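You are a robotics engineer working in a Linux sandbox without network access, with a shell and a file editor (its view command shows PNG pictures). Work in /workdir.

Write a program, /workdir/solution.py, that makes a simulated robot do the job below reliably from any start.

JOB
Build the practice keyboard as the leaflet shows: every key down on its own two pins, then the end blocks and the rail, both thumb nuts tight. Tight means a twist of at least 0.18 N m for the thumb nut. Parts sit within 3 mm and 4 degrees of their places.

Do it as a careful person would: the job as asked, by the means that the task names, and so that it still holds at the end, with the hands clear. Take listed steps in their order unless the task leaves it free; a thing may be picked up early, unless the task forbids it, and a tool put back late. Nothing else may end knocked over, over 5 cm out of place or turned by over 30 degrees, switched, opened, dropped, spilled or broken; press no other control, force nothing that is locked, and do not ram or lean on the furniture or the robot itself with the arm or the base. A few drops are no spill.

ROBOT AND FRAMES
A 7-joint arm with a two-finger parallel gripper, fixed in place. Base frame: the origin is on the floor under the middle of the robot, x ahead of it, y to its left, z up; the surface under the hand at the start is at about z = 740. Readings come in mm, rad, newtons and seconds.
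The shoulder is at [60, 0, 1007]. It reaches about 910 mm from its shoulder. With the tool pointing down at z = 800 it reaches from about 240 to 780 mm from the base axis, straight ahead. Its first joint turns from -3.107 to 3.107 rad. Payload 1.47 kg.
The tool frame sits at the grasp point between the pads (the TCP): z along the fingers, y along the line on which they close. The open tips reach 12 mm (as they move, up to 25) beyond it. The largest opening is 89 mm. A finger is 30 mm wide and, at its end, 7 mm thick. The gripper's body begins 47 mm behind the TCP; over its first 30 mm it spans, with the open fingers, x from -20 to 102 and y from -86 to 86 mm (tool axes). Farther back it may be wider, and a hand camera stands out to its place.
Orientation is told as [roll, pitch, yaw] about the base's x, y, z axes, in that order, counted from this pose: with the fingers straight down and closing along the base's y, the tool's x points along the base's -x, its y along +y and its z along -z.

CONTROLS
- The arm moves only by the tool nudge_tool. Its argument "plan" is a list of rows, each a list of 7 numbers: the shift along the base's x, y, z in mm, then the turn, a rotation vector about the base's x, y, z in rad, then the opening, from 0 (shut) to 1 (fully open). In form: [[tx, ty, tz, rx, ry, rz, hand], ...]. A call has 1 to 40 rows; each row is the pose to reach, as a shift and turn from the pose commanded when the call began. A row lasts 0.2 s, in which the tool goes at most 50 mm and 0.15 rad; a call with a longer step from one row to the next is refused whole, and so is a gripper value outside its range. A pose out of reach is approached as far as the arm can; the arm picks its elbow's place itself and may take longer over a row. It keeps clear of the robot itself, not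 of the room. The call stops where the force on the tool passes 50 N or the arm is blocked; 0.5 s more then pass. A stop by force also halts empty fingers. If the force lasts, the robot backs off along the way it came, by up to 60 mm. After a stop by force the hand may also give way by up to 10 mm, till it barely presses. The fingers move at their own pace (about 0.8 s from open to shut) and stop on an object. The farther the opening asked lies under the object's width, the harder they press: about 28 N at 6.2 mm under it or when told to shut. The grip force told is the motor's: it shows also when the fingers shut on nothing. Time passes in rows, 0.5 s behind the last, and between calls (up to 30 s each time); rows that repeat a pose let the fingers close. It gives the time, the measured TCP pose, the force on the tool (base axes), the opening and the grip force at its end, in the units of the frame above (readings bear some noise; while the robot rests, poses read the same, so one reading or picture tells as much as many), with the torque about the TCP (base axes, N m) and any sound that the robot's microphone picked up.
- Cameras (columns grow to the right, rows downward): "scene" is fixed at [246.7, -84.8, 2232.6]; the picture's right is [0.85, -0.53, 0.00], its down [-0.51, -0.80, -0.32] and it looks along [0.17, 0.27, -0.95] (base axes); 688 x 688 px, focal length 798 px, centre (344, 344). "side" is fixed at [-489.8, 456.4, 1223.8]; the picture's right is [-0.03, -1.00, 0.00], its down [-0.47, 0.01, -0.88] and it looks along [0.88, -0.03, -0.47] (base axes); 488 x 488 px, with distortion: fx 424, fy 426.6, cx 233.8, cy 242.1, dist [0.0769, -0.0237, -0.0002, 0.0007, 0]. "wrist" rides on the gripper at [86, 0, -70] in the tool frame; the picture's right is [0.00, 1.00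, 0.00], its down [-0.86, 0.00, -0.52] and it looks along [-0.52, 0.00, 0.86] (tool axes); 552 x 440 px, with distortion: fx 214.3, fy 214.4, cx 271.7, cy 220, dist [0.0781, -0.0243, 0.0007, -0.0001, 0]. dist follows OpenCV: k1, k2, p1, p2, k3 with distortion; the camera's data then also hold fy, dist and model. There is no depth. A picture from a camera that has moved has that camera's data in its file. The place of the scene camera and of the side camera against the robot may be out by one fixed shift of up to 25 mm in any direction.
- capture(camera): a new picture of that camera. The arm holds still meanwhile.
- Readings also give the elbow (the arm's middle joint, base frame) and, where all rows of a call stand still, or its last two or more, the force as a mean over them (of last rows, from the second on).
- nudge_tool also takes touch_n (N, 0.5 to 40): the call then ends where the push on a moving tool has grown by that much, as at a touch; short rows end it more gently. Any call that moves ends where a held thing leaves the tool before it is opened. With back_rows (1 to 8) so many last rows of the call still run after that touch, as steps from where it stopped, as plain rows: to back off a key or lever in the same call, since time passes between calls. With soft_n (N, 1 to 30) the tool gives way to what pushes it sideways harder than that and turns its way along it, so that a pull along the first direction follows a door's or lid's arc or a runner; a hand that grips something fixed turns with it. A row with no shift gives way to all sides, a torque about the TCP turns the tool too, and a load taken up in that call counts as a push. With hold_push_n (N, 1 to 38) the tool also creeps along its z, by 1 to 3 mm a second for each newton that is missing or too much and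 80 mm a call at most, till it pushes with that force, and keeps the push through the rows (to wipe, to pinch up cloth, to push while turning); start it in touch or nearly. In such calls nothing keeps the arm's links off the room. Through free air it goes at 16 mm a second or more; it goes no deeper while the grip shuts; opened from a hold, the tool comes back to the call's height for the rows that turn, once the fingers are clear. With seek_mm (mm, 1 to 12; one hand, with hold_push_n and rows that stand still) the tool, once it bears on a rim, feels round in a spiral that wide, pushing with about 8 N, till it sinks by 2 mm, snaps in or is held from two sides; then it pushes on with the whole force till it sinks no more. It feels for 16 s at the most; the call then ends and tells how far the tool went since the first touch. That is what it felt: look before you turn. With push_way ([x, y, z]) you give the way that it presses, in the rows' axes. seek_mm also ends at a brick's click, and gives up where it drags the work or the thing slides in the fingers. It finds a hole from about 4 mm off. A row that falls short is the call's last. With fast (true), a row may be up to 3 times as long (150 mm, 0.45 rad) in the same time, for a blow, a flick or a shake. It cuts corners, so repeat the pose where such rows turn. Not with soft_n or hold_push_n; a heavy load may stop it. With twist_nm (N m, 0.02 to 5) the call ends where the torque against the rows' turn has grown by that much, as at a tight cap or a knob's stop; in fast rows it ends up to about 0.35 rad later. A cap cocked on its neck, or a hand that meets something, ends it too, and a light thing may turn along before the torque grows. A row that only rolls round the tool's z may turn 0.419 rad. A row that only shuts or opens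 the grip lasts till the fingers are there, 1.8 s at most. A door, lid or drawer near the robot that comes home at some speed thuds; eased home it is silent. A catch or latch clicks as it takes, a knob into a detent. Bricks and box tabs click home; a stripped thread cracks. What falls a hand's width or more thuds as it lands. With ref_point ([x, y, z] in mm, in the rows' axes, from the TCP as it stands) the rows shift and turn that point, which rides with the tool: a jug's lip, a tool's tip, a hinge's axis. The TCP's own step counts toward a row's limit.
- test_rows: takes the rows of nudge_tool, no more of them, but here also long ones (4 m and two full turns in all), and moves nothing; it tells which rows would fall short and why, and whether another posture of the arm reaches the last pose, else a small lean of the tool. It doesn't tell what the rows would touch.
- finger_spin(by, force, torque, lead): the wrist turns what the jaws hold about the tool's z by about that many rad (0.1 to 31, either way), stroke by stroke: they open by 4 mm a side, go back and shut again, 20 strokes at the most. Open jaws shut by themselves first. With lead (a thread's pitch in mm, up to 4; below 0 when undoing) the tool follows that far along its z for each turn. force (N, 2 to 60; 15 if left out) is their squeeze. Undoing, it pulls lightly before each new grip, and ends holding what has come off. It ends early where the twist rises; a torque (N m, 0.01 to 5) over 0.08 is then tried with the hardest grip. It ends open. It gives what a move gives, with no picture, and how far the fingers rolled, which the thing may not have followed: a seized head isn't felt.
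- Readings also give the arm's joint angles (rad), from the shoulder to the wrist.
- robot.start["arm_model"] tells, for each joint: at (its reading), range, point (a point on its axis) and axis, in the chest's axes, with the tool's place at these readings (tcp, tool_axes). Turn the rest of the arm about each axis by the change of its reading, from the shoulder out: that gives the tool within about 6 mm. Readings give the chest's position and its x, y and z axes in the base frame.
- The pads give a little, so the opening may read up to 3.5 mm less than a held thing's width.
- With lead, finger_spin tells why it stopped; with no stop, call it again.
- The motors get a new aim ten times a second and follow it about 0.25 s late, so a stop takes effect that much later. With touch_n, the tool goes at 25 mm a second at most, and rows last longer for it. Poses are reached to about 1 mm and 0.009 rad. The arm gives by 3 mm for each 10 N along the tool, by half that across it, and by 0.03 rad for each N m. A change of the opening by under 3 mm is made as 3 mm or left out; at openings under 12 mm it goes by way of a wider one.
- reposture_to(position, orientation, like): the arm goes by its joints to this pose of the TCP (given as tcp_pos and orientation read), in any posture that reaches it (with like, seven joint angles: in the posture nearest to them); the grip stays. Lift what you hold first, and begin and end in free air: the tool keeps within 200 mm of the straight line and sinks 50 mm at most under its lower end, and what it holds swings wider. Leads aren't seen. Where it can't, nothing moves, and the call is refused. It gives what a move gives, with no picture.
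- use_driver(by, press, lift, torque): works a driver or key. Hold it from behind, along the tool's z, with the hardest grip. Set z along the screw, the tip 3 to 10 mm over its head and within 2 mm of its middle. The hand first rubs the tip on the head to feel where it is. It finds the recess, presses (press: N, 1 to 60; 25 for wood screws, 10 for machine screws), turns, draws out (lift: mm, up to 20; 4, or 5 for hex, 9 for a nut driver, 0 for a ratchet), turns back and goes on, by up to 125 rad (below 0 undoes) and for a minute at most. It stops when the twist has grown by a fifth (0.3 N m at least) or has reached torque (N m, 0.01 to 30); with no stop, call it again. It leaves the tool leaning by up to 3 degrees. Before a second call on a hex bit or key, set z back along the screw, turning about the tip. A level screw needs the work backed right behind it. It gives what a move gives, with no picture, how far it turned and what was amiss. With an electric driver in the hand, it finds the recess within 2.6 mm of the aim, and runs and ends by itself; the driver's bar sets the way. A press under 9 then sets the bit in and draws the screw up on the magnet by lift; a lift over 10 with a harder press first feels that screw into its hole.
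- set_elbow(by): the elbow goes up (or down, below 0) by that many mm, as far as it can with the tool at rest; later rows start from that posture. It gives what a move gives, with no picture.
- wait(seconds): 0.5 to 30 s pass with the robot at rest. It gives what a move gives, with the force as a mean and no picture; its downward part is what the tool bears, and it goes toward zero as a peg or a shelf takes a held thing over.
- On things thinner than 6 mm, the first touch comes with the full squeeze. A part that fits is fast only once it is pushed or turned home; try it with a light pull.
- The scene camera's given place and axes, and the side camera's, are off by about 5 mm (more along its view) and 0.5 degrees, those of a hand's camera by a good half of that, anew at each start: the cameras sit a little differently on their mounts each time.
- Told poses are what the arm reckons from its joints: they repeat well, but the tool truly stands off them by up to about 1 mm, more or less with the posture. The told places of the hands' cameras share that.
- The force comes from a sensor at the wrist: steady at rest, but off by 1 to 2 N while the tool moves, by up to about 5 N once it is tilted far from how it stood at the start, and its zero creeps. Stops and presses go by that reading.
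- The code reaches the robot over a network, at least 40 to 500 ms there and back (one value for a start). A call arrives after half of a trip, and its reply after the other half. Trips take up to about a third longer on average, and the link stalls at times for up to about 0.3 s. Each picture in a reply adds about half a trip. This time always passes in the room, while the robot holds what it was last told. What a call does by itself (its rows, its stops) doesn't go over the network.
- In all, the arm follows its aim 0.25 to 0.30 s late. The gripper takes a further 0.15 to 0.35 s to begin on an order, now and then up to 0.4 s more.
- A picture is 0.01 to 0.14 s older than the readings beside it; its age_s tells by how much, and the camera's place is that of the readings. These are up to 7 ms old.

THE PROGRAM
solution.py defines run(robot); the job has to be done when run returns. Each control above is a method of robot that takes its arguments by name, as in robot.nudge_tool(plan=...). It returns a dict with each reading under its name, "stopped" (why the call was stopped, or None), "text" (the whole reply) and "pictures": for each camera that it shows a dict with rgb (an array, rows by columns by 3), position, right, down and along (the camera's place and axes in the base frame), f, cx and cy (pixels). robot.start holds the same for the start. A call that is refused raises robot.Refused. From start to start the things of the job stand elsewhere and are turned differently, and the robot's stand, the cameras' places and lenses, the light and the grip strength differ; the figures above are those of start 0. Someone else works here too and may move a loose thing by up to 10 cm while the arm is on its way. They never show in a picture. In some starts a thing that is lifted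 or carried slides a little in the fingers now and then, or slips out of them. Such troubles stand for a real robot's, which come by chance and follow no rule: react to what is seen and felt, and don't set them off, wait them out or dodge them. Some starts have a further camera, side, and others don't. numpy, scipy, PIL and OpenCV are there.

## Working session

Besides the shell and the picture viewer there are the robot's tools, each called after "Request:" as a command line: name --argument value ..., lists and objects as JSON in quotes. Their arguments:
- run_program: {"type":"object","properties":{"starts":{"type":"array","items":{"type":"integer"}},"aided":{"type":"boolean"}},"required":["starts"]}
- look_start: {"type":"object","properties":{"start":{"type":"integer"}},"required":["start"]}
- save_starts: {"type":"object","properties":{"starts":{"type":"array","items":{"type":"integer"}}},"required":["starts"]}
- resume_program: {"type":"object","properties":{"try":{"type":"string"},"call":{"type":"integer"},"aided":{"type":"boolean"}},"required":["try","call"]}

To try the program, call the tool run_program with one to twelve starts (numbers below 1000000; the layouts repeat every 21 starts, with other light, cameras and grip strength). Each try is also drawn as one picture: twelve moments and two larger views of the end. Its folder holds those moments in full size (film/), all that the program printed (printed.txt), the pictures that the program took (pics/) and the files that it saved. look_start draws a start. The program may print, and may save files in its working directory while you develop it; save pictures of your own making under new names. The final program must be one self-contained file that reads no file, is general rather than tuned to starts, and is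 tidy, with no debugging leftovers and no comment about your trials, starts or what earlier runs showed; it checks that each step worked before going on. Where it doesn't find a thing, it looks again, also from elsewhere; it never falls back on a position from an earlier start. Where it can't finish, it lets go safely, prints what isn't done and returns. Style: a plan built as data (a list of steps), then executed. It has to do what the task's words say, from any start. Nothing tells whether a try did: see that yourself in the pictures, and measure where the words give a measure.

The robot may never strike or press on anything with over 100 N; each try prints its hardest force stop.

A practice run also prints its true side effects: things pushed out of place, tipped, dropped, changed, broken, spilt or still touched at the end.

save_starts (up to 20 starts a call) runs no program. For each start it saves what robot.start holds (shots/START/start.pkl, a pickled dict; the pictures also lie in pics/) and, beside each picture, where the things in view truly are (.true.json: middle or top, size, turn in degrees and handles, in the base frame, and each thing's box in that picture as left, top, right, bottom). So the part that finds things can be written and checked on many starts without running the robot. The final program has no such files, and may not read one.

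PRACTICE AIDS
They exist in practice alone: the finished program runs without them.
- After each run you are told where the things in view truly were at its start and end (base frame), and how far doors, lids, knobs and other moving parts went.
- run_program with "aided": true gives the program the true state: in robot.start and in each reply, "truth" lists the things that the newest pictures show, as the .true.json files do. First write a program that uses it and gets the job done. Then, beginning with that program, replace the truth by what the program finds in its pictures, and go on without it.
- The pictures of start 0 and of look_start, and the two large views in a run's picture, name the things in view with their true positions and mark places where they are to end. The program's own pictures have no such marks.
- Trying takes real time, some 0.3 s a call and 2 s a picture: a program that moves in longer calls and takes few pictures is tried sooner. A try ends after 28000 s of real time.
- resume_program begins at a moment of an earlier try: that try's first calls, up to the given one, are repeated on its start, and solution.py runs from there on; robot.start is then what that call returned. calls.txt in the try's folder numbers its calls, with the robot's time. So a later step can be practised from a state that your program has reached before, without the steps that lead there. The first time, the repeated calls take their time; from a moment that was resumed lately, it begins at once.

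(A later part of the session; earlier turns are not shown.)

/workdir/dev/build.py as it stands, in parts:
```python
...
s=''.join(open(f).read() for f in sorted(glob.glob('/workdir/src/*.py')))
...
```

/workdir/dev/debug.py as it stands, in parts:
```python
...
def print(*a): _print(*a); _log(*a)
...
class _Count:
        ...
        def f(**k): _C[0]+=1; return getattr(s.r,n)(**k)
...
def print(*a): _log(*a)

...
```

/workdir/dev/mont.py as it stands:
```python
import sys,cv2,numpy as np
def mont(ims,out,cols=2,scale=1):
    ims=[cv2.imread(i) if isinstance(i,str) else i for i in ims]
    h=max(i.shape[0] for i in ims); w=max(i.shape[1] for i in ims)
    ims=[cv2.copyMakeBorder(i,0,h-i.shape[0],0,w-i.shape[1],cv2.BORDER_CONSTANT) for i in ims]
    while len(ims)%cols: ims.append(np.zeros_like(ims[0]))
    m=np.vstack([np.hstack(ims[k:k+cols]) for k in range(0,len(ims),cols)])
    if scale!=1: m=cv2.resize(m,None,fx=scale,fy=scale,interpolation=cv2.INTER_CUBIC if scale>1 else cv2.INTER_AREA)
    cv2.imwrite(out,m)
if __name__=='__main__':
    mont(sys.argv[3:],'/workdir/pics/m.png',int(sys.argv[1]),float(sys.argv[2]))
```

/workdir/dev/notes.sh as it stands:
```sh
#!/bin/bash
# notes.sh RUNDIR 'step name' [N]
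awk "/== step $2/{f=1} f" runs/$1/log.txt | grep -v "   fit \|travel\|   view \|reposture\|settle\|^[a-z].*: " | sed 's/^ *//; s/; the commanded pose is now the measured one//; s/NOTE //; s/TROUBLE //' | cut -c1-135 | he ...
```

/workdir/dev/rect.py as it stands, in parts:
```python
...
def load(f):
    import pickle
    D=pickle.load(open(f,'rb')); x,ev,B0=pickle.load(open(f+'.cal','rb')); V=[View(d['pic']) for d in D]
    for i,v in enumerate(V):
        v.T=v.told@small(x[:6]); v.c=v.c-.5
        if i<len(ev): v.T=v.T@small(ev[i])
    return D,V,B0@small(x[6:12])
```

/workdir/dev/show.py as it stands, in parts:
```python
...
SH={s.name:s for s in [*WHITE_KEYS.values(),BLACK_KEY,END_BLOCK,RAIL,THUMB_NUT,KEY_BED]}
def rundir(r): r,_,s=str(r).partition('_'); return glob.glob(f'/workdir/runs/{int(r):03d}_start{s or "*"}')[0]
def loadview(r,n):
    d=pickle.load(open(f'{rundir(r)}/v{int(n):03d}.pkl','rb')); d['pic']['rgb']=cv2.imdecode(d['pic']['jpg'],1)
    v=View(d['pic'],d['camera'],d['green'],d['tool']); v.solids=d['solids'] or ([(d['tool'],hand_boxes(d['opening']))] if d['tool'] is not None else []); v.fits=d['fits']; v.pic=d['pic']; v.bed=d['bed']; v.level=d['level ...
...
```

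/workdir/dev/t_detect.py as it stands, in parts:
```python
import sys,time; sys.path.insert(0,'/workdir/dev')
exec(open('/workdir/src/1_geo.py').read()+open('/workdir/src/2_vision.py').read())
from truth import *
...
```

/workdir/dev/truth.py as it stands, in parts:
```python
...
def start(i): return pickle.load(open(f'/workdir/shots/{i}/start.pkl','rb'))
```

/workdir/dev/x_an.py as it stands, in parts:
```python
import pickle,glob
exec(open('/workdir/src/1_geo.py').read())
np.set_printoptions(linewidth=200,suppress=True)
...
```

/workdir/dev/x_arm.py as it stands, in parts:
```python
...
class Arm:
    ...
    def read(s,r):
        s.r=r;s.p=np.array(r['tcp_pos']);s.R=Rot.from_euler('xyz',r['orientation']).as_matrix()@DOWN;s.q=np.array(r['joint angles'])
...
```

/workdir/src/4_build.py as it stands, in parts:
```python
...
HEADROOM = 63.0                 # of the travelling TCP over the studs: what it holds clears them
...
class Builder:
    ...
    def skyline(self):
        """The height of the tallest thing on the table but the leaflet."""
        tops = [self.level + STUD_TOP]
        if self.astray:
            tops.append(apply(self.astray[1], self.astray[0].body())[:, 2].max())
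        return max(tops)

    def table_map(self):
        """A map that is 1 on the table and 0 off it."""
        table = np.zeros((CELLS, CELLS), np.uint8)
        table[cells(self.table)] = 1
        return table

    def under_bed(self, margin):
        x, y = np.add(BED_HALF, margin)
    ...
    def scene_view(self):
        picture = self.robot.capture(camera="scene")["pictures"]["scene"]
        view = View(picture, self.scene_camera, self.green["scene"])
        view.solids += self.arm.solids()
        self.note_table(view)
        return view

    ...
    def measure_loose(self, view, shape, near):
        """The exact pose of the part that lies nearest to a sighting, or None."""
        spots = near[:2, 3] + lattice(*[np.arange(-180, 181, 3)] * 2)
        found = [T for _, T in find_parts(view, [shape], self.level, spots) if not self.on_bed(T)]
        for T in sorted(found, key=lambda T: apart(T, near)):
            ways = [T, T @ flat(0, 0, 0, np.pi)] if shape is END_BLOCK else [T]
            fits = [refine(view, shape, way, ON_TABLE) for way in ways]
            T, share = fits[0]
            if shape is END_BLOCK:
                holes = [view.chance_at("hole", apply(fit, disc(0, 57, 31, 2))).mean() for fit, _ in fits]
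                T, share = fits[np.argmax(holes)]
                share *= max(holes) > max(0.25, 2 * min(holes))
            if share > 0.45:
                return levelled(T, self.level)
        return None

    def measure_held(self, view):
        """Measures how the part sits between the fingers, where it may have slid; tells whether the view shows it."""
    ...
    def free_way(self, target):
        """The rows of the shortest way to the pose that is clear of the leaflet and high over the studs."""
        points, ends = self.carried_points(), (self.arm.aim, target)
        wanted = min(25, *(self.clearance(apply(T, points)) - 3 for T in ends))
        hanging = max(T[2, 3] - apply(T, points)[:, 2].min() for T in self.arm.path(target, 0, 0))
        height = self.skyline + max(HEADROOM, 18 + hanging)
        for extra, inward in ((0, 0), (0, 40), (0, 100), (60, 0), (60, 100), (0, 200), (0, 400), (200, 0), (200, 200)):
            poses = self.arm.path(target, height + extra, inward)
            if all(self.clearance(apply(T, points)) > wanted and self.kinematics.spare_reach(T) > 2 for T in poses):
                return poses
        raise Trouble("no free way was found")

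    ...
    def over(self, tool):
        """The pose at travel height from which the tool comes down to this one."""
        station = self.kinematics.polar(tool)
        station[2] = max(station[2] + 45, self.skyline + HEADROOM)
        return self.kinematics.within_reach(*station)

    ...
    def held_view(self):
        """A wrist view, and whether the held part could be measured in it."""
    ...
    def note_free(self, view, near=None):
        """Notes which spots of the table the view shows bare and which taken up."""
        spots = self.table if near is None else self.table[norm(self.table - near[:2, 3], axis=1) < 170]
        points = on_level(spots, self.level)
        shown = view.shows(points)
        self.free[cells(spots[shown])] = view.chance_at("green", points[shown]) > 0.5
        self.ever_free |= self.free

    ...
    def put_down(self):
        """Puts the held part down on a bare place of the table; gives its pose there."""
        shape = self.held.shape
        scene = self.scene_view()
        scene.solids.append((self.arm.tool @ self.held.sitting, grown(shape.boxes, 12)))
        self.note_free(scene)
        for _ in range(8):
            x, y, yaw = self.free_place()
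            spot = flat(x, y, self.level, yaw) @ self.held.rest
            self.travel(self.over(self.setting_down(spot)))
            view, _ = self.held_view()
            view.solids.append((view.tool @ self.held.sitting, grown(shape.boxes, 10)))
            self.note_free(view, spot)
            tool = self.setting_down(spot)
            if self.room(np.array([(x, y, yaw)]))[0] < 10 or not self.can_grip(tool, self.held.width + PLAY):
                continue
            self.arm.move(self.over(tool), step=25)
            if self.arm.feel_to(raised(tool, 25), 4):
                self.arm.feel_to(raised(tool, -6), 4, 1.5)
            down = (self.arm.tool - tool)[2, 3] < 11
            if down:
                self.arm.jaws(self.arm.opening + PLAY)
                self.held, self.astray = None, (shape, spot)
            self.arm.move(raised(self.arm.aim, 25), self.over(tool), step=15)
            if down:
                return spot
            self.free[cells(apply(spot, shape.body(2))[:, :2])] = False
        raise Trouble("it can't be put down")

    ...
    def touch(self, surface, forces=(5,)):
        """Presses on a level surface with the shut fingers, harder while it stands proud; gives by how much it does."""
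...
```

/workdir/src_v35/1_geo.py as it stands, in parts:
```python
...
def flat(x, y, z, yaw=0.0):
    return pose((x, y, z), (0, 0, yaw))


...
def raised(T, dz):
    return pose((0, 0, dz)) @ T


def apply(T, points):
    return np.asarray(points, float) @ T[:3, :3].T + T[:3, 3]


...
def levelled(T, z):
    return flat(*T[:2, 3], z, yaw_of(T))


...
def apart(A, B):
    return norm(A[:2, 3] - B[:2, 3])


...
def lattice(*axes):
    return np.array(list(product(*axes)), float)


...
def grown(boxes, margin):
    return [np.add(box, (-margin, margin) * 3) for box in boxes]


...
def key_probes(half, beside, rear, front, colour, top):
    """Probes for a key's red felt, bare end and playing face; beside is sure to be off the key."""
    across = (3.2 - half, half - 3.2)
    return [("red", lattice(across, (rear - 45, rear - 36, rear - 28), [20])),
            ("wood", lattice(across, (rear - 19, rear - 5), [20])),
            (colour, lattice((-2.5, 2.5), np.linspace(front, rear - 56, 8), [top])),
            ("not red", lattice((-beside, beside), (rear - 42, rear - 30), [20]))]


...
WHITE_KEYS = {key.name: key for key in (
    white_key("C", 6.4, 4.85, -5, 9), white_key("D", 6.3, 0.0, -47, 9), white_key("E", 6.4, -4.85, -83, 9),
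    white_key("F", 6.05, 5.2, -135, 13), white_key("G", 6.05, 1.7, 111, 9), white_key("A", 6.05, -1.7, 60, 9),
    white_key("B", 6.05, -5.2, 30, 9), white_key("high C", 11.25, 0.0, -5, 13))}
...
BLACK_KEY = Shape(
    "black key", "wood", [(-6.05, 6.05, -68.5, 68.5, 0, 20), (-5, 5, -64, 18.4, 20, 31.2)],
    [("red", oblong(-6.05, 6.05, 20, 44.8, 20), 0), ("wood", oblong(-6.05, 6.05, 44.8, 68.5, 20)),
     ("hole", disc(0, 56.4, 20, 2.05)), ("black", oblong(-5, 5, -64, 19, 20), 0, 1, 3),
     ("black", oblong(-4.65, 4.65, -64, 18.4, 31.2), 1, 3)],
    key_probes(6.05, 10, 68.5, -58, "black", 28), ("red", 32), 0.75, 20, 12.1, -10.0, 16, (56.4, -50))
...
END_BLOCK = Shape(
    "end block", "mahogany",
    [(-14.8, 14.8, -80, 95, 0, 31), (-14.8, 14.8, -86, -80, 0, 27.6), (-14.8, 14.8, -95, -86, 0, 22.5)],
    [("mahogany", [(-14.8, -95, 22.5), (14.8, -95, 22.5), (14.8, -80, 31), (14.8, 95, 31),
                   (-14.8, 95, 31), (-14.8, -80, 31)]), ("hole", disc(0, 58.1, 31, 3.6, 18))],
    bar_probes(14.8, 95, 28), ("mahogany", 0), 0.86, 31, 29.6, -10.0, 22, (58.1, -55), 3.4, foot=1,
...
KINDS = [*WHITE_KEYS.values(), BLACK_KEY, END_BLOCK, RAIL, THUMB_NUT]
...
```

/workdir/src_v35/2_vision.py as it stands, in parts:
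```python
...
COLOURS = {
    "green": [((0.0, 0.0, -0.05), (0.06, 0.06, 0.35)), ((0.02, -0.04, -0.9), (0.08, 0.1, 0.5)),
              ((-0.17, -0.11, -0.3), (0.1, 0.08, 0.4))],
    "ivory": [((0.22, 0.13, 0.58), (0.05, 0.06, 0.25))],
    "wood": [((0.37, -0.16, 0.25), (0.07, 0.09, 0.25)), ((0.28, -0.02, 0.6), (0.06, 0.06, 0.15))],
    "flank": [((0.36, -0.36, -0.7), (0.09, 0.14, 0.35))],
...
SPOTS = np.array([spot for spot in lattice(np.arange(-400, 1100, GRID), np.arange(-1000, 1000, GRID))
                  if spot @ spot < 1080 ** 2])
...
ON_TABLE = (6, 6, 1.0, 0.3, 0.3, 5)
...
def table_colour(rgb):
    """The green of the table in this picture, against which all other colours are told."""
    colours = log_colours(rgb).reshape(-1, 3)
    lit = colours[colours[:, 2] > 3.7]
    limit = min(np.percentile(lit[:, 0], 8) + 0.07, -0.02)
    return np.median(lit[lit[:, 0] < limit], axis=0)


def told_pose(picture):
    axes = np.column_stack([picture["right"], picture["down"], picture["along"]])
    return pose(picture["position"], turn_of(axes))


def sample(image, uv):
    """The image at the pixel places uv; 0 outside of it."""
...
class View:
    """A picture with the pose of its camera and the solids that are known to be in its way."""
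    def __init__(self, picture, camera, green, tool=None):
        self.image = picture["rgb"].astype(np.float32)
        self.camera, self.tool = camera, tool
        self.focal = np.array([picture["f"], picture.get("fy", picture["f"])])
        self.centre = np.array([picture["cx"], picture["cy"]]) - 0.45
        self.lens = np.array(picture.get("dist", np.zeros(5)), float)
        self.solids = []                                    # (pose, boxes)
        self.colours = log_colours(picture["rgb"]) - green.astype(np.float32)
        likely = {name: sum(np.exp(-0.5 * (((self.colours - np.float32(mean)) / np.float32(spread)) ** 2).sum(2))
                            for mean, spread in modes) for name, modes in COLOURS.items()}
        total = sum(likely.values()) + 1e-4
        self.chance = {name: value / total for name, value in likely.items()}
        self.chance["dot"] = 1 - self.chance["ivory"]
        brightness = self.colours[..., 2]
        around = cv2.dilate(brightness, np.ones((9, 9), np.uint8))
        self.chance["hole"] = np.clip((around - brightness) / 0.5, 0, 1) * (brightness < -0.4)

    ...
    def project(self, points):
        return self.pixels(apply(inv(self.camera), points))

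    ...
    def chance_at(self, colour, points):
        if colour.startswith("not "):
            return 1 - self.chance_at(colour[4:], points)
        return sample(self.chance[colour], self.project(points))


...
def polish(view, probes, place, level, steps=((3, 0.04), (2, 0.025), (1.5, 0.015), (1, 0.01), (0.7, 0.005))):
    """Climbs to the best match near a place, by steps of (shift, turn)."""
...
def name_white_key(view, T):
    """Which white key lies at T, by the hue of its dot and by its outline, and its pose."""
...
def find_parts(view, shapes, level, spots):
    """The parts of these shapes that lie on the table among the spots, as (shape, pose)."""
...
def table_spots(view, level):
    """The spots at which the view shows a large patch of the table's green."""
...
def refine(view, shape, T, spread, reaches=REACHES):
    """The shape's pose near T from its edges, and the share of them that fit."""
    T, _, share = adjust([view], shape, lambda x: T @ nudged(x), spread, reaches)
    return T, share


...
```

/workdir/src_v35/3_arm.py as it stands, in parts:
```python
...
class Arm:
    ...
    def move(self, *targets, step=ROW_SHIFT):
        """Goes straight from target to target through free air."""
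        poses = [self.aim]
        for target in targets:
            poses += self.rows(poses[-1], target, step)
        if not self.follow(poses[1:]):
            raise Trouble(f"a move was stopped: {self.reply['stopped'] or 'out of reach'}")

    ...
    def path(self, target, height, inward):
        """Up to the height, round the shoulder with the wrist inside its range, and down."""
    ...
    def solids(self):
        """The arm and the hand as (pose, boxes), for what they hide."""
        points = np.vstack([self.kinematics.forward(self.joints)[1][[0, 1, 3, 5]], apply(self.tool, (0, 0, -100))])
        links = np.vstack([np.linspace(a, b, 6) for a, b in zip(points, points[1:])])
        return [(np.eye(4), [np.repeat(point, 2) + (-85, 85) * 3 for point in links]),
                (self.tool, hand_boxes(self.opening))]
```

View /workdir/pics/m.png

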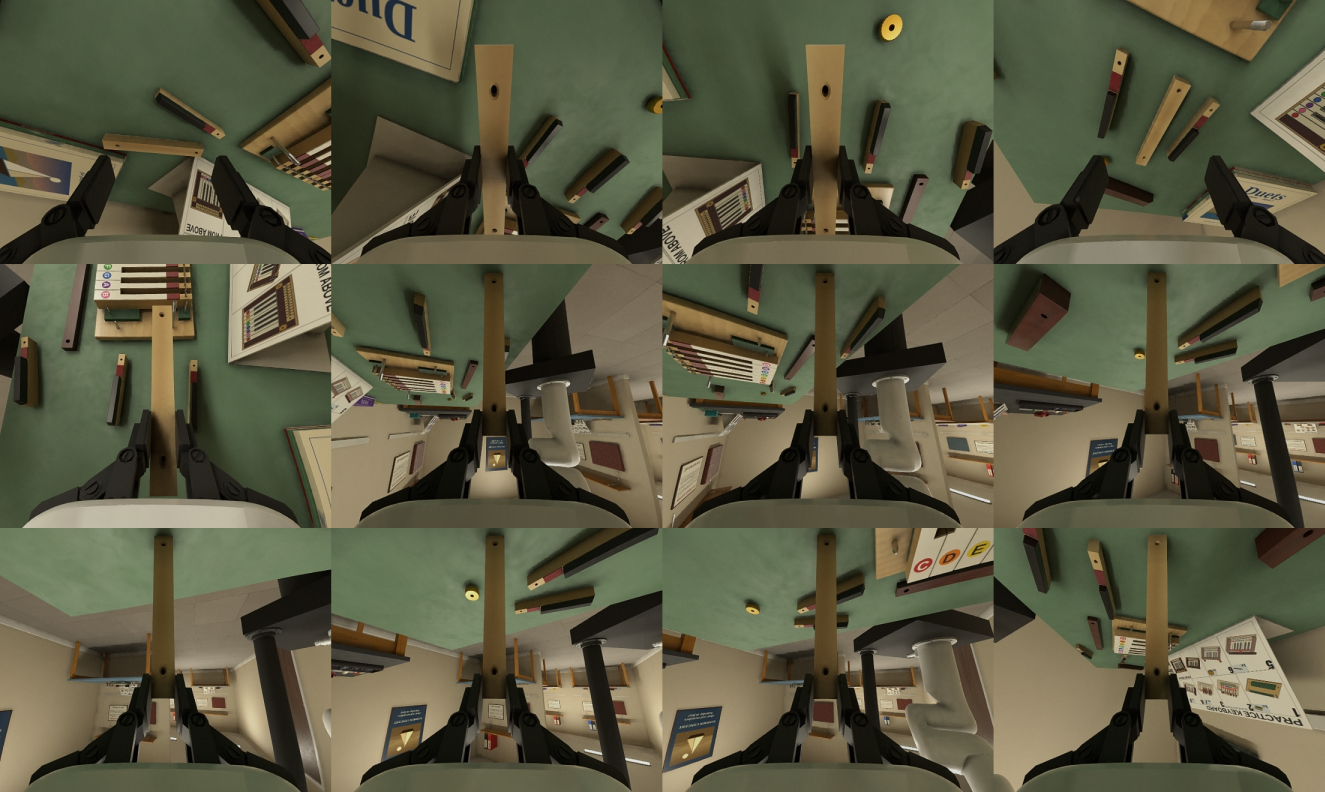

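```bash
cd /workdir
python3 - <<'E'
p='src/4_build.py'; s=open(p).read()
def rep(a,b):
    global s
    assert s.count(a)==1,(a,s.count(a)); s=s.replace(a,b)
rep('''        return max(tops)

''','''        return max(tops)

    @property
    def sag(self):
        """How far a part that is being stood on its foot may slide down between the fingers unnoticed."""
        standing = self.held and self.held.rest is self.held.shape.standing
        return 0.6 * self.held.shape.half_length if standing else 0

''')
rep("height = self.skyline + max(HEADROOM, 18 + hanging)","height = self.skyline + max(HEADROOM, 18 + hanging + self.sag / 2)")
rep("station[2] = max(station[2] + 45, self.skyline + HEADROOM)","station[2] = max(station[2] + max(45, self.sag + 15), self.skyline + HEADROOM)")
rep('''        shape = self.held.shape
        scene = self.scene_view()
        scene.solids.append((self.arm.tool @ self.held.sitting, grown(shape.boxes, 12)))
        self.note_free(scene)
        for _ in range(8):''','''        def past_held(view):
            held = self.arm.tool @ self.held.sitting
            view.solids += [(raised(held, -sag), grown(shape.boxes, 11)) for sag in {0, self.sag}]
            return view

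        shape, touched = self.held.shape, False
        self.note_free(past_held(self.scene_view()))
        for _ in range(8):''')
rep('''            view, _ = self.held_view()
            view.solids.append((view.tool @ self.held.sitting, grown(shape.boxes, 10)))
            self.note_free(view, spot)
''','''            self.note_free(past_held(self.held_view()[0]), spot)
''')
rep('''            down = (self.arm.tool - tool)[2, 3] < 11
''','''            # If it touches early at a second bare place too, it has shifted in the fingers and rests on the table.
            down, touched = touched or (self.arm.tool - tool)[2, 3] < 11, True
''')
rep('''            self.arm.move(raised(self.arm.aim, 25), self.over(tool), step=15)
            if down:''','''            self.arm.move(raised(self.arm.aim, 25), self.over(self.arm.aim), step=15)
            if down:''')
open(p,'w').write(s)
E
awk 'length>120' src/*.py; grep -n "def put_down" -A36 src/4_build.py; python3 dev/build.py debug
```

```text
770:    def put_down(self):
771-        """Puts the held part down on a bare place of the table; gives its pose there."""
772-        def past_held(view):
773-            held = self.arm.tool @ self.held.sitting
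774-            view.solids += [(raised(held, -sag), grown(shape.boxes, 11)) for sag in {0, self.sag}]
775-            return view
776-
777-        shape, touched = self.held.shape, False
778-        self.note_free(past_held(self.scene_view()))
779-        for _ in range(8):
780-            x, y, yaw = self.free_place()
781-            spot = flat(x, y, self.level, yaw) @ self.held.rest
782-            self.travel(self.over(self.setting_down(spot)))
783-            self.note_free(past_held(self.held_view()[0]), spot)
784-            tool = self.setting_down(spot)
785-            if self.room(np.array([(x, y, yaw)]))[0] < 10 or not self.can_grip(tool, self.held.width + PLAY):
786-                continue
787-            self.arm.move(self.over(tool), step=25)
788-            if self.arm.feel_to(raised(tool, 25), 4):
789-                self.arm.feel_to(raised(tool, -6), 4, 1.5)
790-            # If it touches early at a second bare place too, it has shifted in the fingers and rests on the table.
791-            down, touched = touched or (self.arm.tool - tool)[2, 3] < 11, True
792-            if down:
793-                self.arm.jaws(self.arm.opening + PLAY)
794-                self.held, self.astray = None, (shape, spot)
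795-            self.arm.move(raised(self.arm.aim, 25), self.over(self.arm.aim), step=15)
796-            if down:
797-                return spot
798-            self.free[cells(apply(spot, shape.body(2))[:, :2])] = False
799-        raise Trouble("it can't be put down")
800-
801-    def best_grip(self, shape, T, rest, view):
802-        """A handy grip on a part on the table if there is one with room for the fingers, else a reaching one."""
803-        view.solids.append((T, grown(shape.boxes, 3)))
804-        crowding = self.crowding(view, T)
805-        for grip in self.handy_grips(shape, T, rest):
806-            if crowding(grip.tool, grip.opening) < CROWDED:
```

Request:
run_program --starts '[304,302,309]'

```text
start 304: the program ran to its end; ended at 1594 s after 641 calls; force stops 0; side effects: none; picture: runs/036_start304/film.png
truly, at the start (base frame, mm): key bed middle [403.0, 380.0, 776.0], turned -49.0 degrees; red dot piano key middle [-37.0, 714.0, 750.0], turned -8.0 degrees; orange dot piano key middle [615.0, 169.0, 750.0], turned 48.0 degrees; yellow dot piano key middle [491.0, 58.0, 750.0], turned 38.0 degrees; green dot piano key middle [333.0, 695.0, 750.0], turned -42.0 degrees; blue dot piano key middle [-20.0, 484.0, 750.0], turned -135.0 degrees; purple dot piano key middle [507.0, 118.0, 750.0], turned 46.0 degrees; pink dot piano key middle [230.0, 569.0, 750.0], turned 43.0 degrees; wide red dot piano key middle [695.0, 262.0, 750.0], turned 48.0 degrees; black piano key middle [90.0, 452.0, 755.0], turned 27.0 degrees; black piano key middle [176.0, 468.0, 755.0], turned 50.0 degrees; black piano key middle [372.0, 85.0, 755.0], turned 54.0 degrees; black piano key middle [639.0, 248.0, 755.0], turned 36.0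 degrees; black piano key middle [525.0, 168.0, 755.0], turned 37.0 degrees; end block middle [183.0, 768.0, 755.0], turned -146.0 degrees; end block middle [751.0, 19.0, 755.0], turned 111.0 degrees
truly, at the end (base frame, mm): key bed middle [403.0, 380.0, 776.0], turned -49.0 degrees; red dot piano key middle [349.0, 442.0, 772.0], turned -49.0 degrees; orange dot piano key middle [364.0, 425.0, 772.0], turned -49.0 degrees; yellow dot piano key middle [380.0, 407.0, 772.0], turned -49.0 degrees; green dot piano key middle [395.0, 389.0, 772.0], turned -49.0 degrees; blue dot piano key middle [410.0, 371.0, 772.0], turned -49.0 degrees; purple dot piano key middle [426.0, 353.0, 772.0], turned -49.0 degrees; pink dot piano key middle [442.0, 336.0, 772.0], turned -49.0 degrees; wide red dot piano key middle [457.0, 318.0, 772.0], turned -49.0 degrees; black piano key middle [456.0, 359.0, 777.0], turned -49.0 degrees; black piano key middle [375.0, 452.0, 777.0], turned -49.0 degrees; black piano key middle [421.0, 400.0, 777.0], turned -49.0 degrees; black piano key middle [439.0, 380.0, 777.0], turned -49.0 degrees; black piano key middle [393.0, 431.0, 777.0], turned -49.0 degrees; end block middle [330.0, 463.0, 770.0], turned -49.0 degrees; end block middle [475.0, 296.0, 770.0], turned -49.0 degrees

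start 302: the program ran to its end; ended at 2557 s after 930 calls; force stops 0; side effects: none; picture: runs/036_start302/film.png
truly, at the start (base frame, mm): key bed middle [524.0, 135.0, 776.0], turned -90.0 degrees; red dot piano key middle [465.0, 640.0, 750.0], turned 177.0 degrees; orange dot piano key middle [550.0, -104.0, 750.0], turned 150.0 degrees; yellow dot piano key middle [384.0, -132.0, 750.0], turned 4.0 degrees; green dot piano key middle [628.0, 427.0, 750.0], turned 179.0 degrees; blue dot piano key middle [367.0, 444.0, 750.0], turned 176.0 degrees; purple dot piano key middle [293.0, -112.0, 750.0], turned 179.0 degrees; pink dot piano key middle [300.0, 391.0, 750.0], turned 1.0 degrees; wide red dot piano key middle [646.0, -120.0, 750.0], turned 0.0 degrees; black piano key middle [685.0, 350.0, 755.0], turned -175.0 degrees; black piano key middle [457.0, 473.0, 755.0], turned -132.0 degrees; black piano key middle [337.0, -92.0, 755.0], turned -2.0 degrees; black piano key middle [706.0, -257.0, 755.0], turned -160.0 degrees; black piano key middle [583.0, -304.0, 755.0], turned 63.0 degrees; end block middle [617.0, 651.0, 755.0], turned -9.0 degrees; end block middle [447.0, -273.0, 755.0], turned -9.0 degrees
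truly, at the end (base frame, mm): key bed middle [524.0, 134.0, 776.0], turned -90.0 degrees; red dot piano key middle [524.0, 216.0, 772.0], turned -90.0 degrees; orange dot piano key middle [524.0, 193.0, 772.0], turned -90.0 degrees; yellow dot piano key middle [525.0, 169.0, 772.0], turned -90.0 degrees; green dot piano key middle [524.0, 146.0, 772.0], turned -90.0 degrees; blue dot piano key middle [524.0, 122.0, 772.0], turned -90.0 degrees; purple dot piano key middle [524.0, 99.0, 772.0], turned -90.0 degrees; pink dot piano key middle [525.0, 75.0, 772.0], turned -90.0 degrees; wide red dot piano key middle [525.0, 52.0, 772.0], turned -90.0 degrees; black piano key middle [551.0, 84.0, 777.0], turned -90.0 degrees; black piano key middle [551.0, 179.0, 777.0], turned -90.0 degrees; black piano key middle [550.0, 207.0, 777.0], turned -90.0 degrees; black piano key middle [551.0, 137.0, 777.0], turned -90.0 degrees; black piano key middle [551.0, 110.0, 777.0], turned -90.0 degrees; end block middle [524.0, 24.0, 770.0], turned -90.0 degrees; end block middle [524.0, 245.0, 770.0], turned -90.0 degrees

start 309: the program ran to its end; ended at 1989 s after 868 calls; force stops 0; side effects: none; picture: runs/036_start309/film.png
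truly, at the start (base frame, mm): key bed middle [295.0, 422.0, 776.0], turned -53.0 degrees; red dot piano key middle [64.0, 564.0, 750.0], turned -134.0 degrees; orange dot piano key middle [606.0, 36.0, 750.0], turned -42.0 degrees; yellow dot piano key middle [400.0, 153.0, 750.0], turned 45.0 degrees; green dot piano key middle [146.0, 681.0, 750.0], turned -142.0 degrees; blue dot piano key middle [22.0, 439.0, 750.0], turned -138.0 degrees; purple dot piano key middle [448.0, 203.0, 750.0], turned 63.0 degrees; pink dot piano key middle [107.0, 640.0, 750.0], turned -139.0 degrees; wide red dot piano key middle [577.0, 337.0, 750.0], turned 45.0 degrees; black piano key middle [30.0, 515.0, 755.0], turned -147.0 degrees; black piano key middle [282.0, 822.0, 755.0], turned -33.0 degrees; black piano key middle [424.0, 43.0, 755.0], turned -141.0 degrees; black piano key middle [478.0, 281.0, 755.0], turned 51.0 degrees; black piano key middle [640.0, 364.0, 755.0], turned 50.0 degrees; end block middle [-73.0, 743.0, 755.0], turned -79.0 degrees; end block middle [607.0, 163.0, 755.0], turned -43.0 degrees
truly, at the end (base frame, mm): key bed middle [295.0, 421.0, 776.0], turned -54.0 degrees; red dot piano key middle [246.0, 488.0, 772.0], turned -53.0 degrees; orange dot piano key middle [260.0, 469.0, 772.0], turned -54.0 degrees; yellow dot piano key middle [274.0, 450.0, 772.0], turned -54.0 degrees; green dot piano key middle [288.0, 431.0, 772.0], turned -54.0 degrees; blue dot piano key middle [302.0, 412.0, 772.0], turned -54.0 degrees; purple dot piano key middle [316.0, 393.0, 772.0], turned -54.0 degrees; pink dot piano key middle [330.0, 375.0, 772.0], turned -54.0 degrees; wide red dot piano key middle [344.0, 355.0, 772.0], turned -53.0 degrees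; black piano key middle [290.0, 474.0, 777.0], turned -54.0 degrees; black piano key middle [330.0, 418.0, 777.0], turned -54.0 degrees; black piano key middle [346.0, 397.0, 777.0], turned -54.0 degrees; black piano key middle [273.0, 496.0, 777.0], turned -54.0 degrees; black piano key middle [314.0, 439.0, 777.0], turned -54.0 degrees; end block middle [360.0, 332.0, 770.0], turned -54.0 degrees; end block middle [229.0, 510.0, 770.0], turned -53.0 degrees
```

```bash
cd /workdir; mkdir -p src_v36; cp src/*.py src_v36/; python3 dev/short.py 36 | cut -c1-420; dev/notes.sh 036_start304 'key high C' 16 | cut -c1-170; dev/notes.sh 036_start302 'key A sharp' 34 | cut -c1-170
```

```text
036_start302 | The keyboard is built. | seats 18 1.32 0.73 -0.5 0.3 | retries 0 | nuts 19 15 2.5T 0.0T 19 15 3.1T 0.0T
     survey: stock19
     C@27: it is no longer where it was seen
     G@161: DROP, f54=1.85, DROP, f60=0.99, f64=1.48, f71=1.97, f81=1.88
     A sharp@507: no black key is to be seen upright on the table, f173=1.35, no black key is to be seen upright on the table, f203=1.36, no black key is to be seen upright on the table, f233=1.37
036_start304 | The keyboard is built. | seats 18 1.59 0.54 -1.2 -0.1 | retries 2 | nuts 18 15 3.1T 0.0T 19 15 2.5T 0.0T
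     C@23: it is no longer where it was seen
     F sharp@336: DROP, f95=2.17, f105=1.14
036_start309 | The keyboard is built. | seats 18 0.97 0.66 -1.0 0.1 | retries 13 | nuts 18 15 3.1T 0.0T 19 15 3.1T 0.0T
     survey: stock18
     D@63: it is no longer where it was seen
     G@161: DROP, f52=1.38, f56=1.78, f63=1.81, f73=1.91
     G sharp@473: DROP, f137=1.94, f144=1.51, f154=0.84
     left thumb nut@747: k5
== step key high C call 250 t 473.6 real 310
reached 30.1 k 0 of 30.3
! 523.3 call 277 ['feel_to', 'touch'] stopped in row 13: touch [] [456.8 318.8 806.4] [-0.2, 0.3, 0.8] 0.0
seat key high C 0.38 0.98 -0.7
== step key C sharp call 278 t 524.9 real 342
reached 28.0 k 0 of 28.5
! 570.4 call 302 ['feel_to', 'touch'] stopped in row 13: touch [] [374.6 452.7 817.3] [-0.7, -0.4, 3.9] 0.0
seat key C sharp 0.43 0.8 -1.2
== step key D sharp call 303 t 572.0 real 377
reached 27.2 k 0 of 28.5
! 626.9 call 335 ['feel_to', 'touch'] stopped in row 13: touch [] [393.4 431.5 817.6] [-0.5, 0.2, 1.0] 0.0
seat key D sharp 0.14 0.88 -0.8
== step key F sharp call 336 t 628.6 real 419
! 646.8 call 346 ['move', 'take'] stopped in row 5: the held thing left the tool [] [645.  239.8 875.4] [-0.4, 0.3, 0.2] 0.0
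('a move was stopped: stopped in row 5: the held thing left the tool',) 646.8 call 346
found 95 black key 2.17 [631.0, 244.0, 7.0] up [1.0, -0.0, -0.09] yaw 116 s 18
== step key A sharp call 507 t 1149.7 real 839
('no black key is to be seen upright on the table',) 1304.4 call 562
found 173 black key 1.35 [684.0, 350.0, -1.0] up [-0.0, -0.0, 1.0] yaw -84 s 11
('no black key is to be seen upright on the table',) 1494.8 call 625
found 203 black key 1.36 [685.0, 349.0, -1.0] up [-0.02, 0.0, 1.0] yaw -85 s 12
('no black key is to be seen upright on the table',) 1681.9 call 685
found 233 black key 1.37 [685.0, 349.0, -1.0] up [-0.03, 0.0, 1.0] yaw -84 s 12
SLID [0.5, 0.0, -7.6] [-0.041, 0.001, -0.001] opening 12.0 view 249
SLID [-0.2, -5.7, 1.9] [0.074, -0.0, 0.001] opening 12.0 view 251
reached 27.9 k 0 of 28.5
! 1892.6 call 759 ['feel_to', 'touch'] stopped in row 13: touch [] [550.3  84.1 816.2] [-0.2, 0.6, -1.2] 0.0
seat key A sharp 0.35 0.79 -0.4
== step left end block call 760 t 1894.3 real 1334
reached 21.5 k 0 of 23.5
! 1957.2 call 787 ['feel_to', 'touch'] stopped in row 13: touch [] [522.1 244.3 809.2] [-0.2, 0.5, -1.7] 0.0
seat left end block 0.44 0.76 -0.2
== step right end block call 788 t 1959.0 real 1391
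! 1995.5 call 807 ['feel_to', 'put_down'] stopped in row 20: touch [] [512.2 426.5 772. ] [-0.8, -0.4, -0.3] 30.0
SLID [-0.1, -0.7, -3.8] [-0.034, 0.001, 0.001] opening 30.0 view 276
reached 18.0 k 0 of 23.5
! 2059.9 call 838 ['feel_to', 'touch'] stopped in row 13: touch [] [523.8  24.3 809.3] [0.5, 0.4, -1.5] 0.0
seat right end block 0.53 0.74 0.1
== step rail call 839 t 2061.6 real 1478
reached 50.4 k 0 of 53.5
! 2109.5 call 866 ['feel_to', 'touch'] stopped in row 13: touch [] [580.8 134.7 821.1] [-0.1, 0.7, -1.2] 0.0
seat rail 0.82 0.85 -0.5
== step left thumb nut call 867 t 2111.2 real 1512
! 2146.0 call 883 ['feel_to', 'lower'] stopped in row 12: touch [] [580.5 244.4 831.6] [-0.5, 0.2, -1.7] 24.9
reached 63.3 k 0 of 64.0
! 2211.5 call 885 ['fit', 'carry_out']  ['fingers rolled: 19.024', 'strokes: 7'] [580.1 244.5 831.8] [0.5, 0.1, -1.8] 37.2
! 2273.6 call 886 ['fit', 'carry_out']  ['fingers rolled: 15.708', 'strokes: 6'] [580.3 244.2 831.2] [-0.1, 0.0, -1.9] 37.2
! 2299.6 call 887 ['fit', 'carry_out'] the twist at the wrist rose to the torque asked for ['fingers rolled: 2.531', 'strokes: 3'] [580
! 2311.7 call 888 ['fit', 'carry_out'] the twist at the wrist rose to the torque asked for ['fingers rolled: 0.017', 'strokes: 2'] [580
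! 2329.1 call 895 ['feel_to', 'touch'] stopped in row 13: touch [] [581.  244.7 834.9] [-0.4, -0.5, -0.7] 0.0
```

```bash
cd /workdir; awk '/== step key A sharp/{f=1} f' runs/036_start302/log.txt | grep -vE "fit .* (name_white|measure_bed|fitted)" | head -24 | cut -c1-150; python3 - <<'E'
import sys; sys.path.insert(0,'/workdir/dev')
from show import *
L=open(rundir('36_302')+'/log.txt').read().split('== step key A sharp')[1].split('\n')
ns=[int(l.split()[1]) for l in L if l.strip().startswith('view') and 'examine' in l]
print(ns)
T=flat(685,350,740,np.radians(-85))
ims=[]
for n in [ns[0],ns[1],ns[-3],ns[-1]]:
    v=loadview('36_302',n)
    pl=np.array([[685,350,np.radians(-85)],[685,350,np.radians(95)]])
    print(n,[ (round(polish(v,BLACK_KEY.probes,p,v.level)[0],2), [round(float(v.chance_at(c,apply(flat(*polish(v,BLACK_KEY.probes,p,v.level)[1][:2],v.level,polish(v,BLACK_KEY.probes,p,v.level)[1][2]),q)).mean()),2) for c,q in BLACK_KEY.probes]) for p in pl[:1]])
    ims.append(v.image.astype(np.uint8)[:,:,::-1].copy())
mont(ims,'/workdir/pics/m.png',2,0.9)
E
```

```text
== step key A sharp call 507 t 1149.7 real 839
    view 145 scene_views t 1149.7 call 508
      travel 1 [0.52, 675.22, 849.81, 0.0, -0.0, 0.55] dq [-0.2, 0.0, 0.2, -0.0, -0.3, 0.0, 0.3]
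    view 146 examine t 1156.4 call 510
      travel 1 [0.98, 380.0, 1049.04, 0.0, -0.0, 0.45] dq [-0.4, -0.0, 0.4, -0.0, 0.4, 0.1, -0.3]
    view 147 scene_views t 1162.0 call 512
      travel 1 [0.52, 675.24, 849.81, 0.0, -0.0, 0.55] dq [-0.2, 0.0, 0.2, -0.0, -0.4, 0.0, 0.3]
    view 148 examine t 1169.2 call 514
      travel 1 [-0.52, 380.0, 1049.04, 0.0, -0.0, 0.45] dq [-0.1, -0.0, 0.0, 0.0, 0.1, 0.0, -0.0]
    view 149 scene_views t 1175.9 call 516
      travel 1 [0.52, 675.05, 849.81, 0.0, -0.0, 0.55] dq [-0.3, 0.0, 0.2, -0.0, -0.5, 0.0, 0.3]
    view 150 examine t 1184.2 call 518
      travel 1 [0.23, 330.0, 1049.04, 0.0, -0.0, 0.45] dq [-0.3, -0.0, 0.2, -0.0, 0.3, 0.0, -0.2]
    view 151 scene_views t 1189.3 call 520
      travel 1 [0.52, 675.24, 849.81, 0.0, -0.0, 0.55] dq [-0.3, 0.0, 0.3, -0.0, -0.5, 0.0, 0.4]
    view 152 examine t 1195.8 call 522
      travel 1 [0.98, 600.0, 1049.04, 0.0, -0.0, 0.45] dq [-0.7, 0.0, 0.7, -0.0, -0.1, 0.0, 0.1]
    view 153 scene_views t 1200.8 call 524
      travel 1 [0.52, 675.17, 849.81, 0.0, -0.0, 0.55] dq [-0.3, 0.0, 0.3, -0.0, -0.5, 0.0, 0.4]
    view 154 examine t 1207.1 call 526
      travel 1 [-0.52, 600.0, 1049.04, 0.0, -0.0, 0.45] dq [-0.2, 0.0, 0.2, 0.0, -0.0, -0.0, 0.0]
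    view 155 scene_views t 1213.6 call 528
      travel 1 [0.52, 675.11, 849.81, 0.0, -0.0, 0.55] dq [-0.3, 0.0, 0.3, -0.0, -0.5, 0.0, 0.4]
    view 156 examine t 1221.5 call 530
[146, 148, 150, 152, 154, 156, 158, 160, 162, 165, 167, 170, 172, 176, 179, 181, 183, 185, 187, 189, 191, 193, 196, 198, 201, 206, 209, 211, 213, 215, 217, 219, 221, 223, 226, 228, 231, 236, 239, 241, 243, 245, 247, 252, 259, 260, 267, 268, 273, 280, 287, 294]
146 [(np.float64(0.09), [0.0, 0.0, 0.12, 1.0])]
148 [(np.float64(0.09), [0.0, 0.0, 0.15, 1.0])]
280 [(np.float64(0.05), [0.0, 0.0, 0.0, 1.0])]
294 [(np.float64(0.05), [0.0, 0.0, 0.0, 1.0])]
```

View /workdir/pics/m.png

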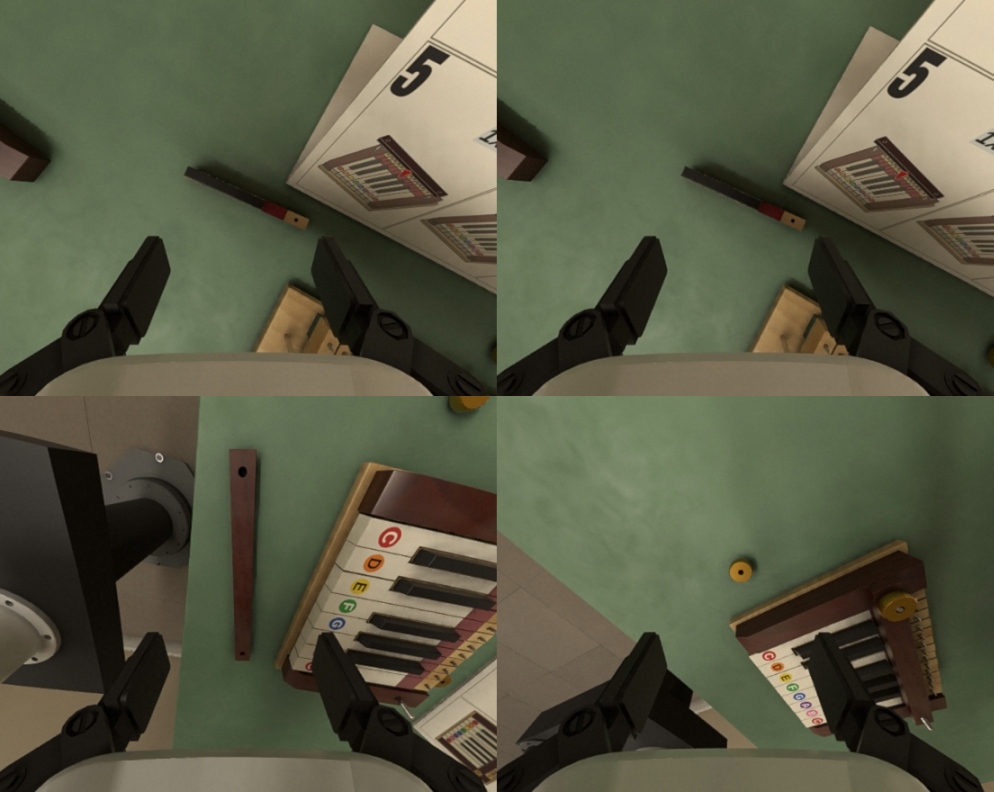

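```bash
cd /workdir; python3 - <<'E'
import sys; sys.path.insert(0,'/workdir/dev')
from show import *
for n in [146,148,241,243,245,247]:
    v=loadview('36_302',n)
    s,p=polish(v,BLACK_KEY.probes,np.array([685,350,np.radians(-175)]),v.level); T=flat(*p[:2],v.level,p[2])
    print(n,round(s,2),p.round(2),[round(float(v.chance_at(c,apply(T,q)).mean()),2) for c,q in BLACK_KEY.probes], 'share',round(refine(v,BLACK_KEY,T,ON_TABLE)[1],2))
    if n==146:
        for c,q in BLACK_KEY.probes[:3]:
            uv=v.project(apply(T,q)); print(c,sample(v.colours,uv).mean(0).round(2),sample(v.image,uv).mean(0).round(), {k:round(float(sample(v.chance[k],uv).mean()),2) for k in COLOURS})
E
```

```text
146 0.62 [684.77 348.09  -3.03] [0.98, 0.14, 0.89, 1.0] share 1.0
red [ 1.18  0.13 -1.64] [51. 14. 11.] {'green': 0.0, 'ivory': 0.0, 'wood': 0.0, 'flank': 0.0, 'red': 0.98, 'black': 0.0, 'mahogany': 0.01, 'brass': 0.0}
wood [ 0.39 -0.21 -0.34] [90. 68. 39.] {'green': 0.0, 'ivory': 0.0, 'wood': 0.14, 'flank': 0.77, 'red': 0.0, 'black': 0.0, 'mahogany': 0.02, 'brass': 0.07}
black [ 0.25  0.1  -1.26] [27. 23. 19.] {'green': 0.01, 'ivory': 0.0, 'wood': 0.0, 'flank': 0.0, 'red': 0.0, 'black': 0.89, 'mahogany': 0.1, 'brass': 0.0}
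148 0.59 [684.63 348.38  -3.03] [0.96, 0.12, 0.87, 1.0] share 0.98
241 0.67 [685.04 346.15  -3.03] [0.89, 0.22, 0.88, 1.0] share 0.97
243 0.69 [685.16 346.69  -3.03] [0.93, 0.24, 0.88, 1.0] share 1.0
245 0.56 [684.85 347.83  -3.03] [0.93, 0.08, 0.88, 1.0] share 1.0
247 0.74 [685.11 347.61  -3.03] [0.98, 0.31, 0.89, 1.0] share 0.99
```

```bash
cd /workdir
python3 - <<'E'
def edit(p,*pairs):
    s=open(p).read()
    for a,b in pairs:
        assert s.count(a)==1,(a,s.count(a)); s=s.replace(a,b)
    open(p,'w').write(s)
edit('src/1_geo.py',('''("wood", lattice(across, (rear - 19, rear - 5), [20])),''','''("bare", lattice(across, (rear - 19, rear - 5), [20])),'''))
edit('src/2_vision.py',('''        self.chance["dot"] = 1 - self.chance["ivory"]
''','''        self.chance["bare"] = self.chance["wood"] + 0.7 * self.chance["flank"]
        self.chance["dot"] = 1 - self.chance["ivory"]
'''))
edit('src/4_build.py',('''        for T in sorted(found, key=lambda T: apart(T, near)):
            ways = [T, T @ flat(0, 0, 0, np.pi)] if shape is END_BLOCK else [T]
            fits = [refine(view, shape, way, ON_TABLE) for way in ways]''','''        # The sighting itself comes last: in poor light the part's edges may show where its colours do not.
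        for guess in sorted(found, key=lambda T: apart(T, near)) + [near]:
            ways = [guess, guess @ flat(0, 0, 0, np.pi)] if shape is END_BLOCK else [guess]
            fits = [refine(view, shape, way, ON_TABLE) for way in ways]'''),
('''            if share > 0.45:
                return levelled(T, self.level)
        return None

    def measure_held''','''            if guess is near and (share < 0.85 or shape.dot and name_white_key(view, T)[0] is not shape):
                break
            if share > 0.45:
                return levelled(T, self.level)
        return None

    def measure_held'''))
E
awk 'length>120' src/*.py
cat > /tmp/cmp.py <<'E'
import sys; sys.path.insert(0,'/workdir/dev')
from show import *
from multiprocessing import Pool
import json,os
def one(d):
    st=pickle.load(open(d+'/start.pkl','rb')); pic=st['pictures']['scene']
    v=View(pic,told_pose(pic),table_colour(pic['rgb'])); sp=table_spots(v,740.)
    sp=SPOTS[Delaunay(cv2.convexHull(np.float32(sp))[:,0]).find_simplex(SPOTS)>=0]
    out=[]
    for new in (0,1):
        v.chance['bare']=v.chance['wood']+0.7*new*v.chance['flank']
        out.append(find_parts(v,[*WHITE_KEYS.values(),BLACK_KEY],740.,sp))
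    diff=lambda A,B:[(s.name,T[:2,3].round().tolist()) for s,T in A if not any(s is k and apart(T,U)<6 for k,U in B)]
    return os.path.basename(d),len(out[0]),len(out[1]),diff(out[0],out[1]),diff(out[1],out[0])
if __name__=='__main__':
    with Pool(6) as p: R=p.map(one,sorted(glob.glob('/workdir/shots/*')))
    print(len(R),sum(r[1] for r in R),sum(r[2] for r in R))
    for r in R:
        if r[3] or r[4]: print(r)
E
timeout 560 python3 /tmp/cmp.py | cut -c1-200 | head -40
```

```text
120 1401 1405
('1', 13, 13, [('C', [456.0, -467.0])], [('F', [457.0, -473.0])])
('105', 10, 11, [], [('E', [567.0, 231.0])])
('106', 10, 10, [('C', [355.0, -245.0])], [('A', [352.0, -245.0])])
('202', 8, 8, [('G', [527.0, -317.0])], [('F', [527.0, -318.0])])
('211', 13, 14, [], [('black key', [717.0, 28.0])])
('228', 11, 11, [('G', [277.0, -238.0])], [('G', [290.0, -237.0])])
('231', 13, 14, [], [('G', [474.0, -47.0])])
('237', 10, 11, [], [('D', [76.0, 402.0])])
('238', 13, 13, [('F', [547.0, -389.0])], [('E', [547.0, -391.0])])
('255', 9, 9, [('F', [461.0, -20.0])], [('F', [465.0, -15.0])])
('256', 12, 12, [('B', [276.0, 643.0])], [('G', [277.0, 644.0])])
```

```bash
cd /workdir; cat > /tmp/ml.py <<'E'
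import sys; sys.path.insert(0,'/workdir/dev')
import show
from show import *
from multiprocessing import Pool
class B:
    on_bed=Builder.on_bed
def one(a):
    r,n=a; v=loadview(r,n); fits=[f for f in v.fits if f[0]=='measure_loose']
    if not fits: return None
    _,name,T,share=max(fits,key=lambda f:f[3]); b=B(); b.level=v.level; b.bed=v.bed; sh=SH[name]
    if share<0.45: return None
    near=flat(4,-3,0)@levelled(T,v.level)@flat(0,0,0,0.03)
    full=Builder.measure_loose(b,v,sh,near)
    fp=show.find_parts; show.find_parts=lambda *a:[]
    own=Builder.measure_loose(b,v,sh,near)
    wrong=[k.name for k in KINDS if k is not sh and Builder.measure_loose(b,v,k,near) is not None]
    show.find_parts=fp
    return r,n,name,None if full is None else round(apart(full,T),1),None if own is None else round(apart(own,T),1),wrong
if __name__=='__main__':
    J=[]
    for r in ('36_302','36_304','36_309','33_203','33_236','33_259'):
        J+=[(r,int(l.split()[1])) for l in open(rundir(r)+'/log.txt') if l.strip().startswith('view') and 'examine' in l]
    with Pool(6) as p: R=[x for x in p.map(one,J) if x]
    print(len(R),'full ok',sum(x[3] is not None and x[3]<1 for x in R),'edge-only ok',sum(x[4] is not None and x[4]<1 for x in R))
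    for x in R:
        if x[3] is None or x[3]>=1 or x[5] or (x[4] or 0)>=1: print(x)
    v=loadview('36_302',146); b=B(); b.level=v.level; b.bed=v.bed
    print(Builder.measure_loose(b,v,BLACK_KEY,flat(687,348,v.level,np.radians(-174)))[:2,3])
E
timeout 570 python3 /tmp/ml.py | cut -c1-160 | head -30
```

```text
142 full ok 140 edge-only ok 121
('36_302', 260, 'end block', np.float64(0.1), np.float64(2.1), [])
('36_302', 273, 'end block', np.float64(0.3), np.float64(2.1), [])
('36_309', 173, 'end block', np.float64(1.6), np.float64(1.6), [])
('33_259', 111, 'end block', np.float64(0.0), np.float64(1.6), [])
('33_259', 112, 'end block', np.float64(4.2), None, [])
[684.19191082 349.32037283]
```

```bash
cd /workdir; cat dev/x_topple.py | head -40
```

```text
_JOBS=[('C',2),('thumb nut',2),('black key',1),('end block',3),('E',1),('black key',2),('end block',2)]
def run(robot):
    B=Builder(robot); B.survey(); plan=_plan()
    for name,k in _JOBS:
        shape=_SH[name]; step=next(s for s in plan if s.shape is shape); _log('== step',name,k,'call',_C[0],'t',B.arm.reply['clock'])
        try:
            B.astray=None; B.map_relief(False); T,view=B.locate(shape); sl=np.radians(10)*(shape is THUMB_NUT)
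            tool,w=end_grip(shape,UPRIGHT)
            for again in range(2):
                ways=[W for W in shape.ways(T) if tilt_of(W)<.1 and abs(B.kinematics.polar(W@tool)[3])<2.7 and B.can_grip(W@tool,w+12)]
                if ways: break
                B.loose.insert(0,(shape,T)); B.pick(shape); B.held.rest=UPRIGHT; hg=B.handy_grips
                B.handy_grips=lambda s,T,r=UPRIGHT: iter([1] if abs(B.kinematics.polar(T@tool)[3])<2.5 and B.can_grip(T@tool,w+12) else [])
                T=B.put_down(); del B.handy_grips
            T=min(ways,key=lambda W:abs(abs(B.kinematics.polar(W@tool)[3])-1)); B.astray=shape,T
            B.take(Grip(shape,T,T@tool,w+12,w,inv(end_grip(shape,UPRIGHT,sl)[0]),shape.standing))
            t2,w2=end_grip(shape,shape.lying[k],sl)
            B.handy_grips=lambda s,T,r=UPRIGHT: iter([1] if abs(B.kinematics.polar(T@t2)[3])<2.6 and B.can_grip(T@t2,w2+24) else [])
            T=B.put_down(); del B.handy_grips; B.scene_view(); B.wrist_view()
            B.take(Grip(shape,T,T@t2,w2+24,w2,inv(end_grip(shape,shape.lying[k])[0]),shape.lying[k])); _log('      NOTE grip',B.arm.opening)
            T=B.put_down(); _log('      NOTE put',np.round(T[:3,3]-(0,0,B.level)).tolist(),'up',np.round(T[2,:3],2).tolist(),'yaw',round(float(np.degrees(np.arctan2(T[1,1],T[0,1])))))
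            B.astray=shape,levelled(T,B.level)@flat(30,20,0,0.7)
            B.retrieve(step)
        except Trouble as e:
            B.__dict__.pop('handy_grips',None); _log('NOTE failed',e)
            try: B.recover()
            except Trouble: pass
```

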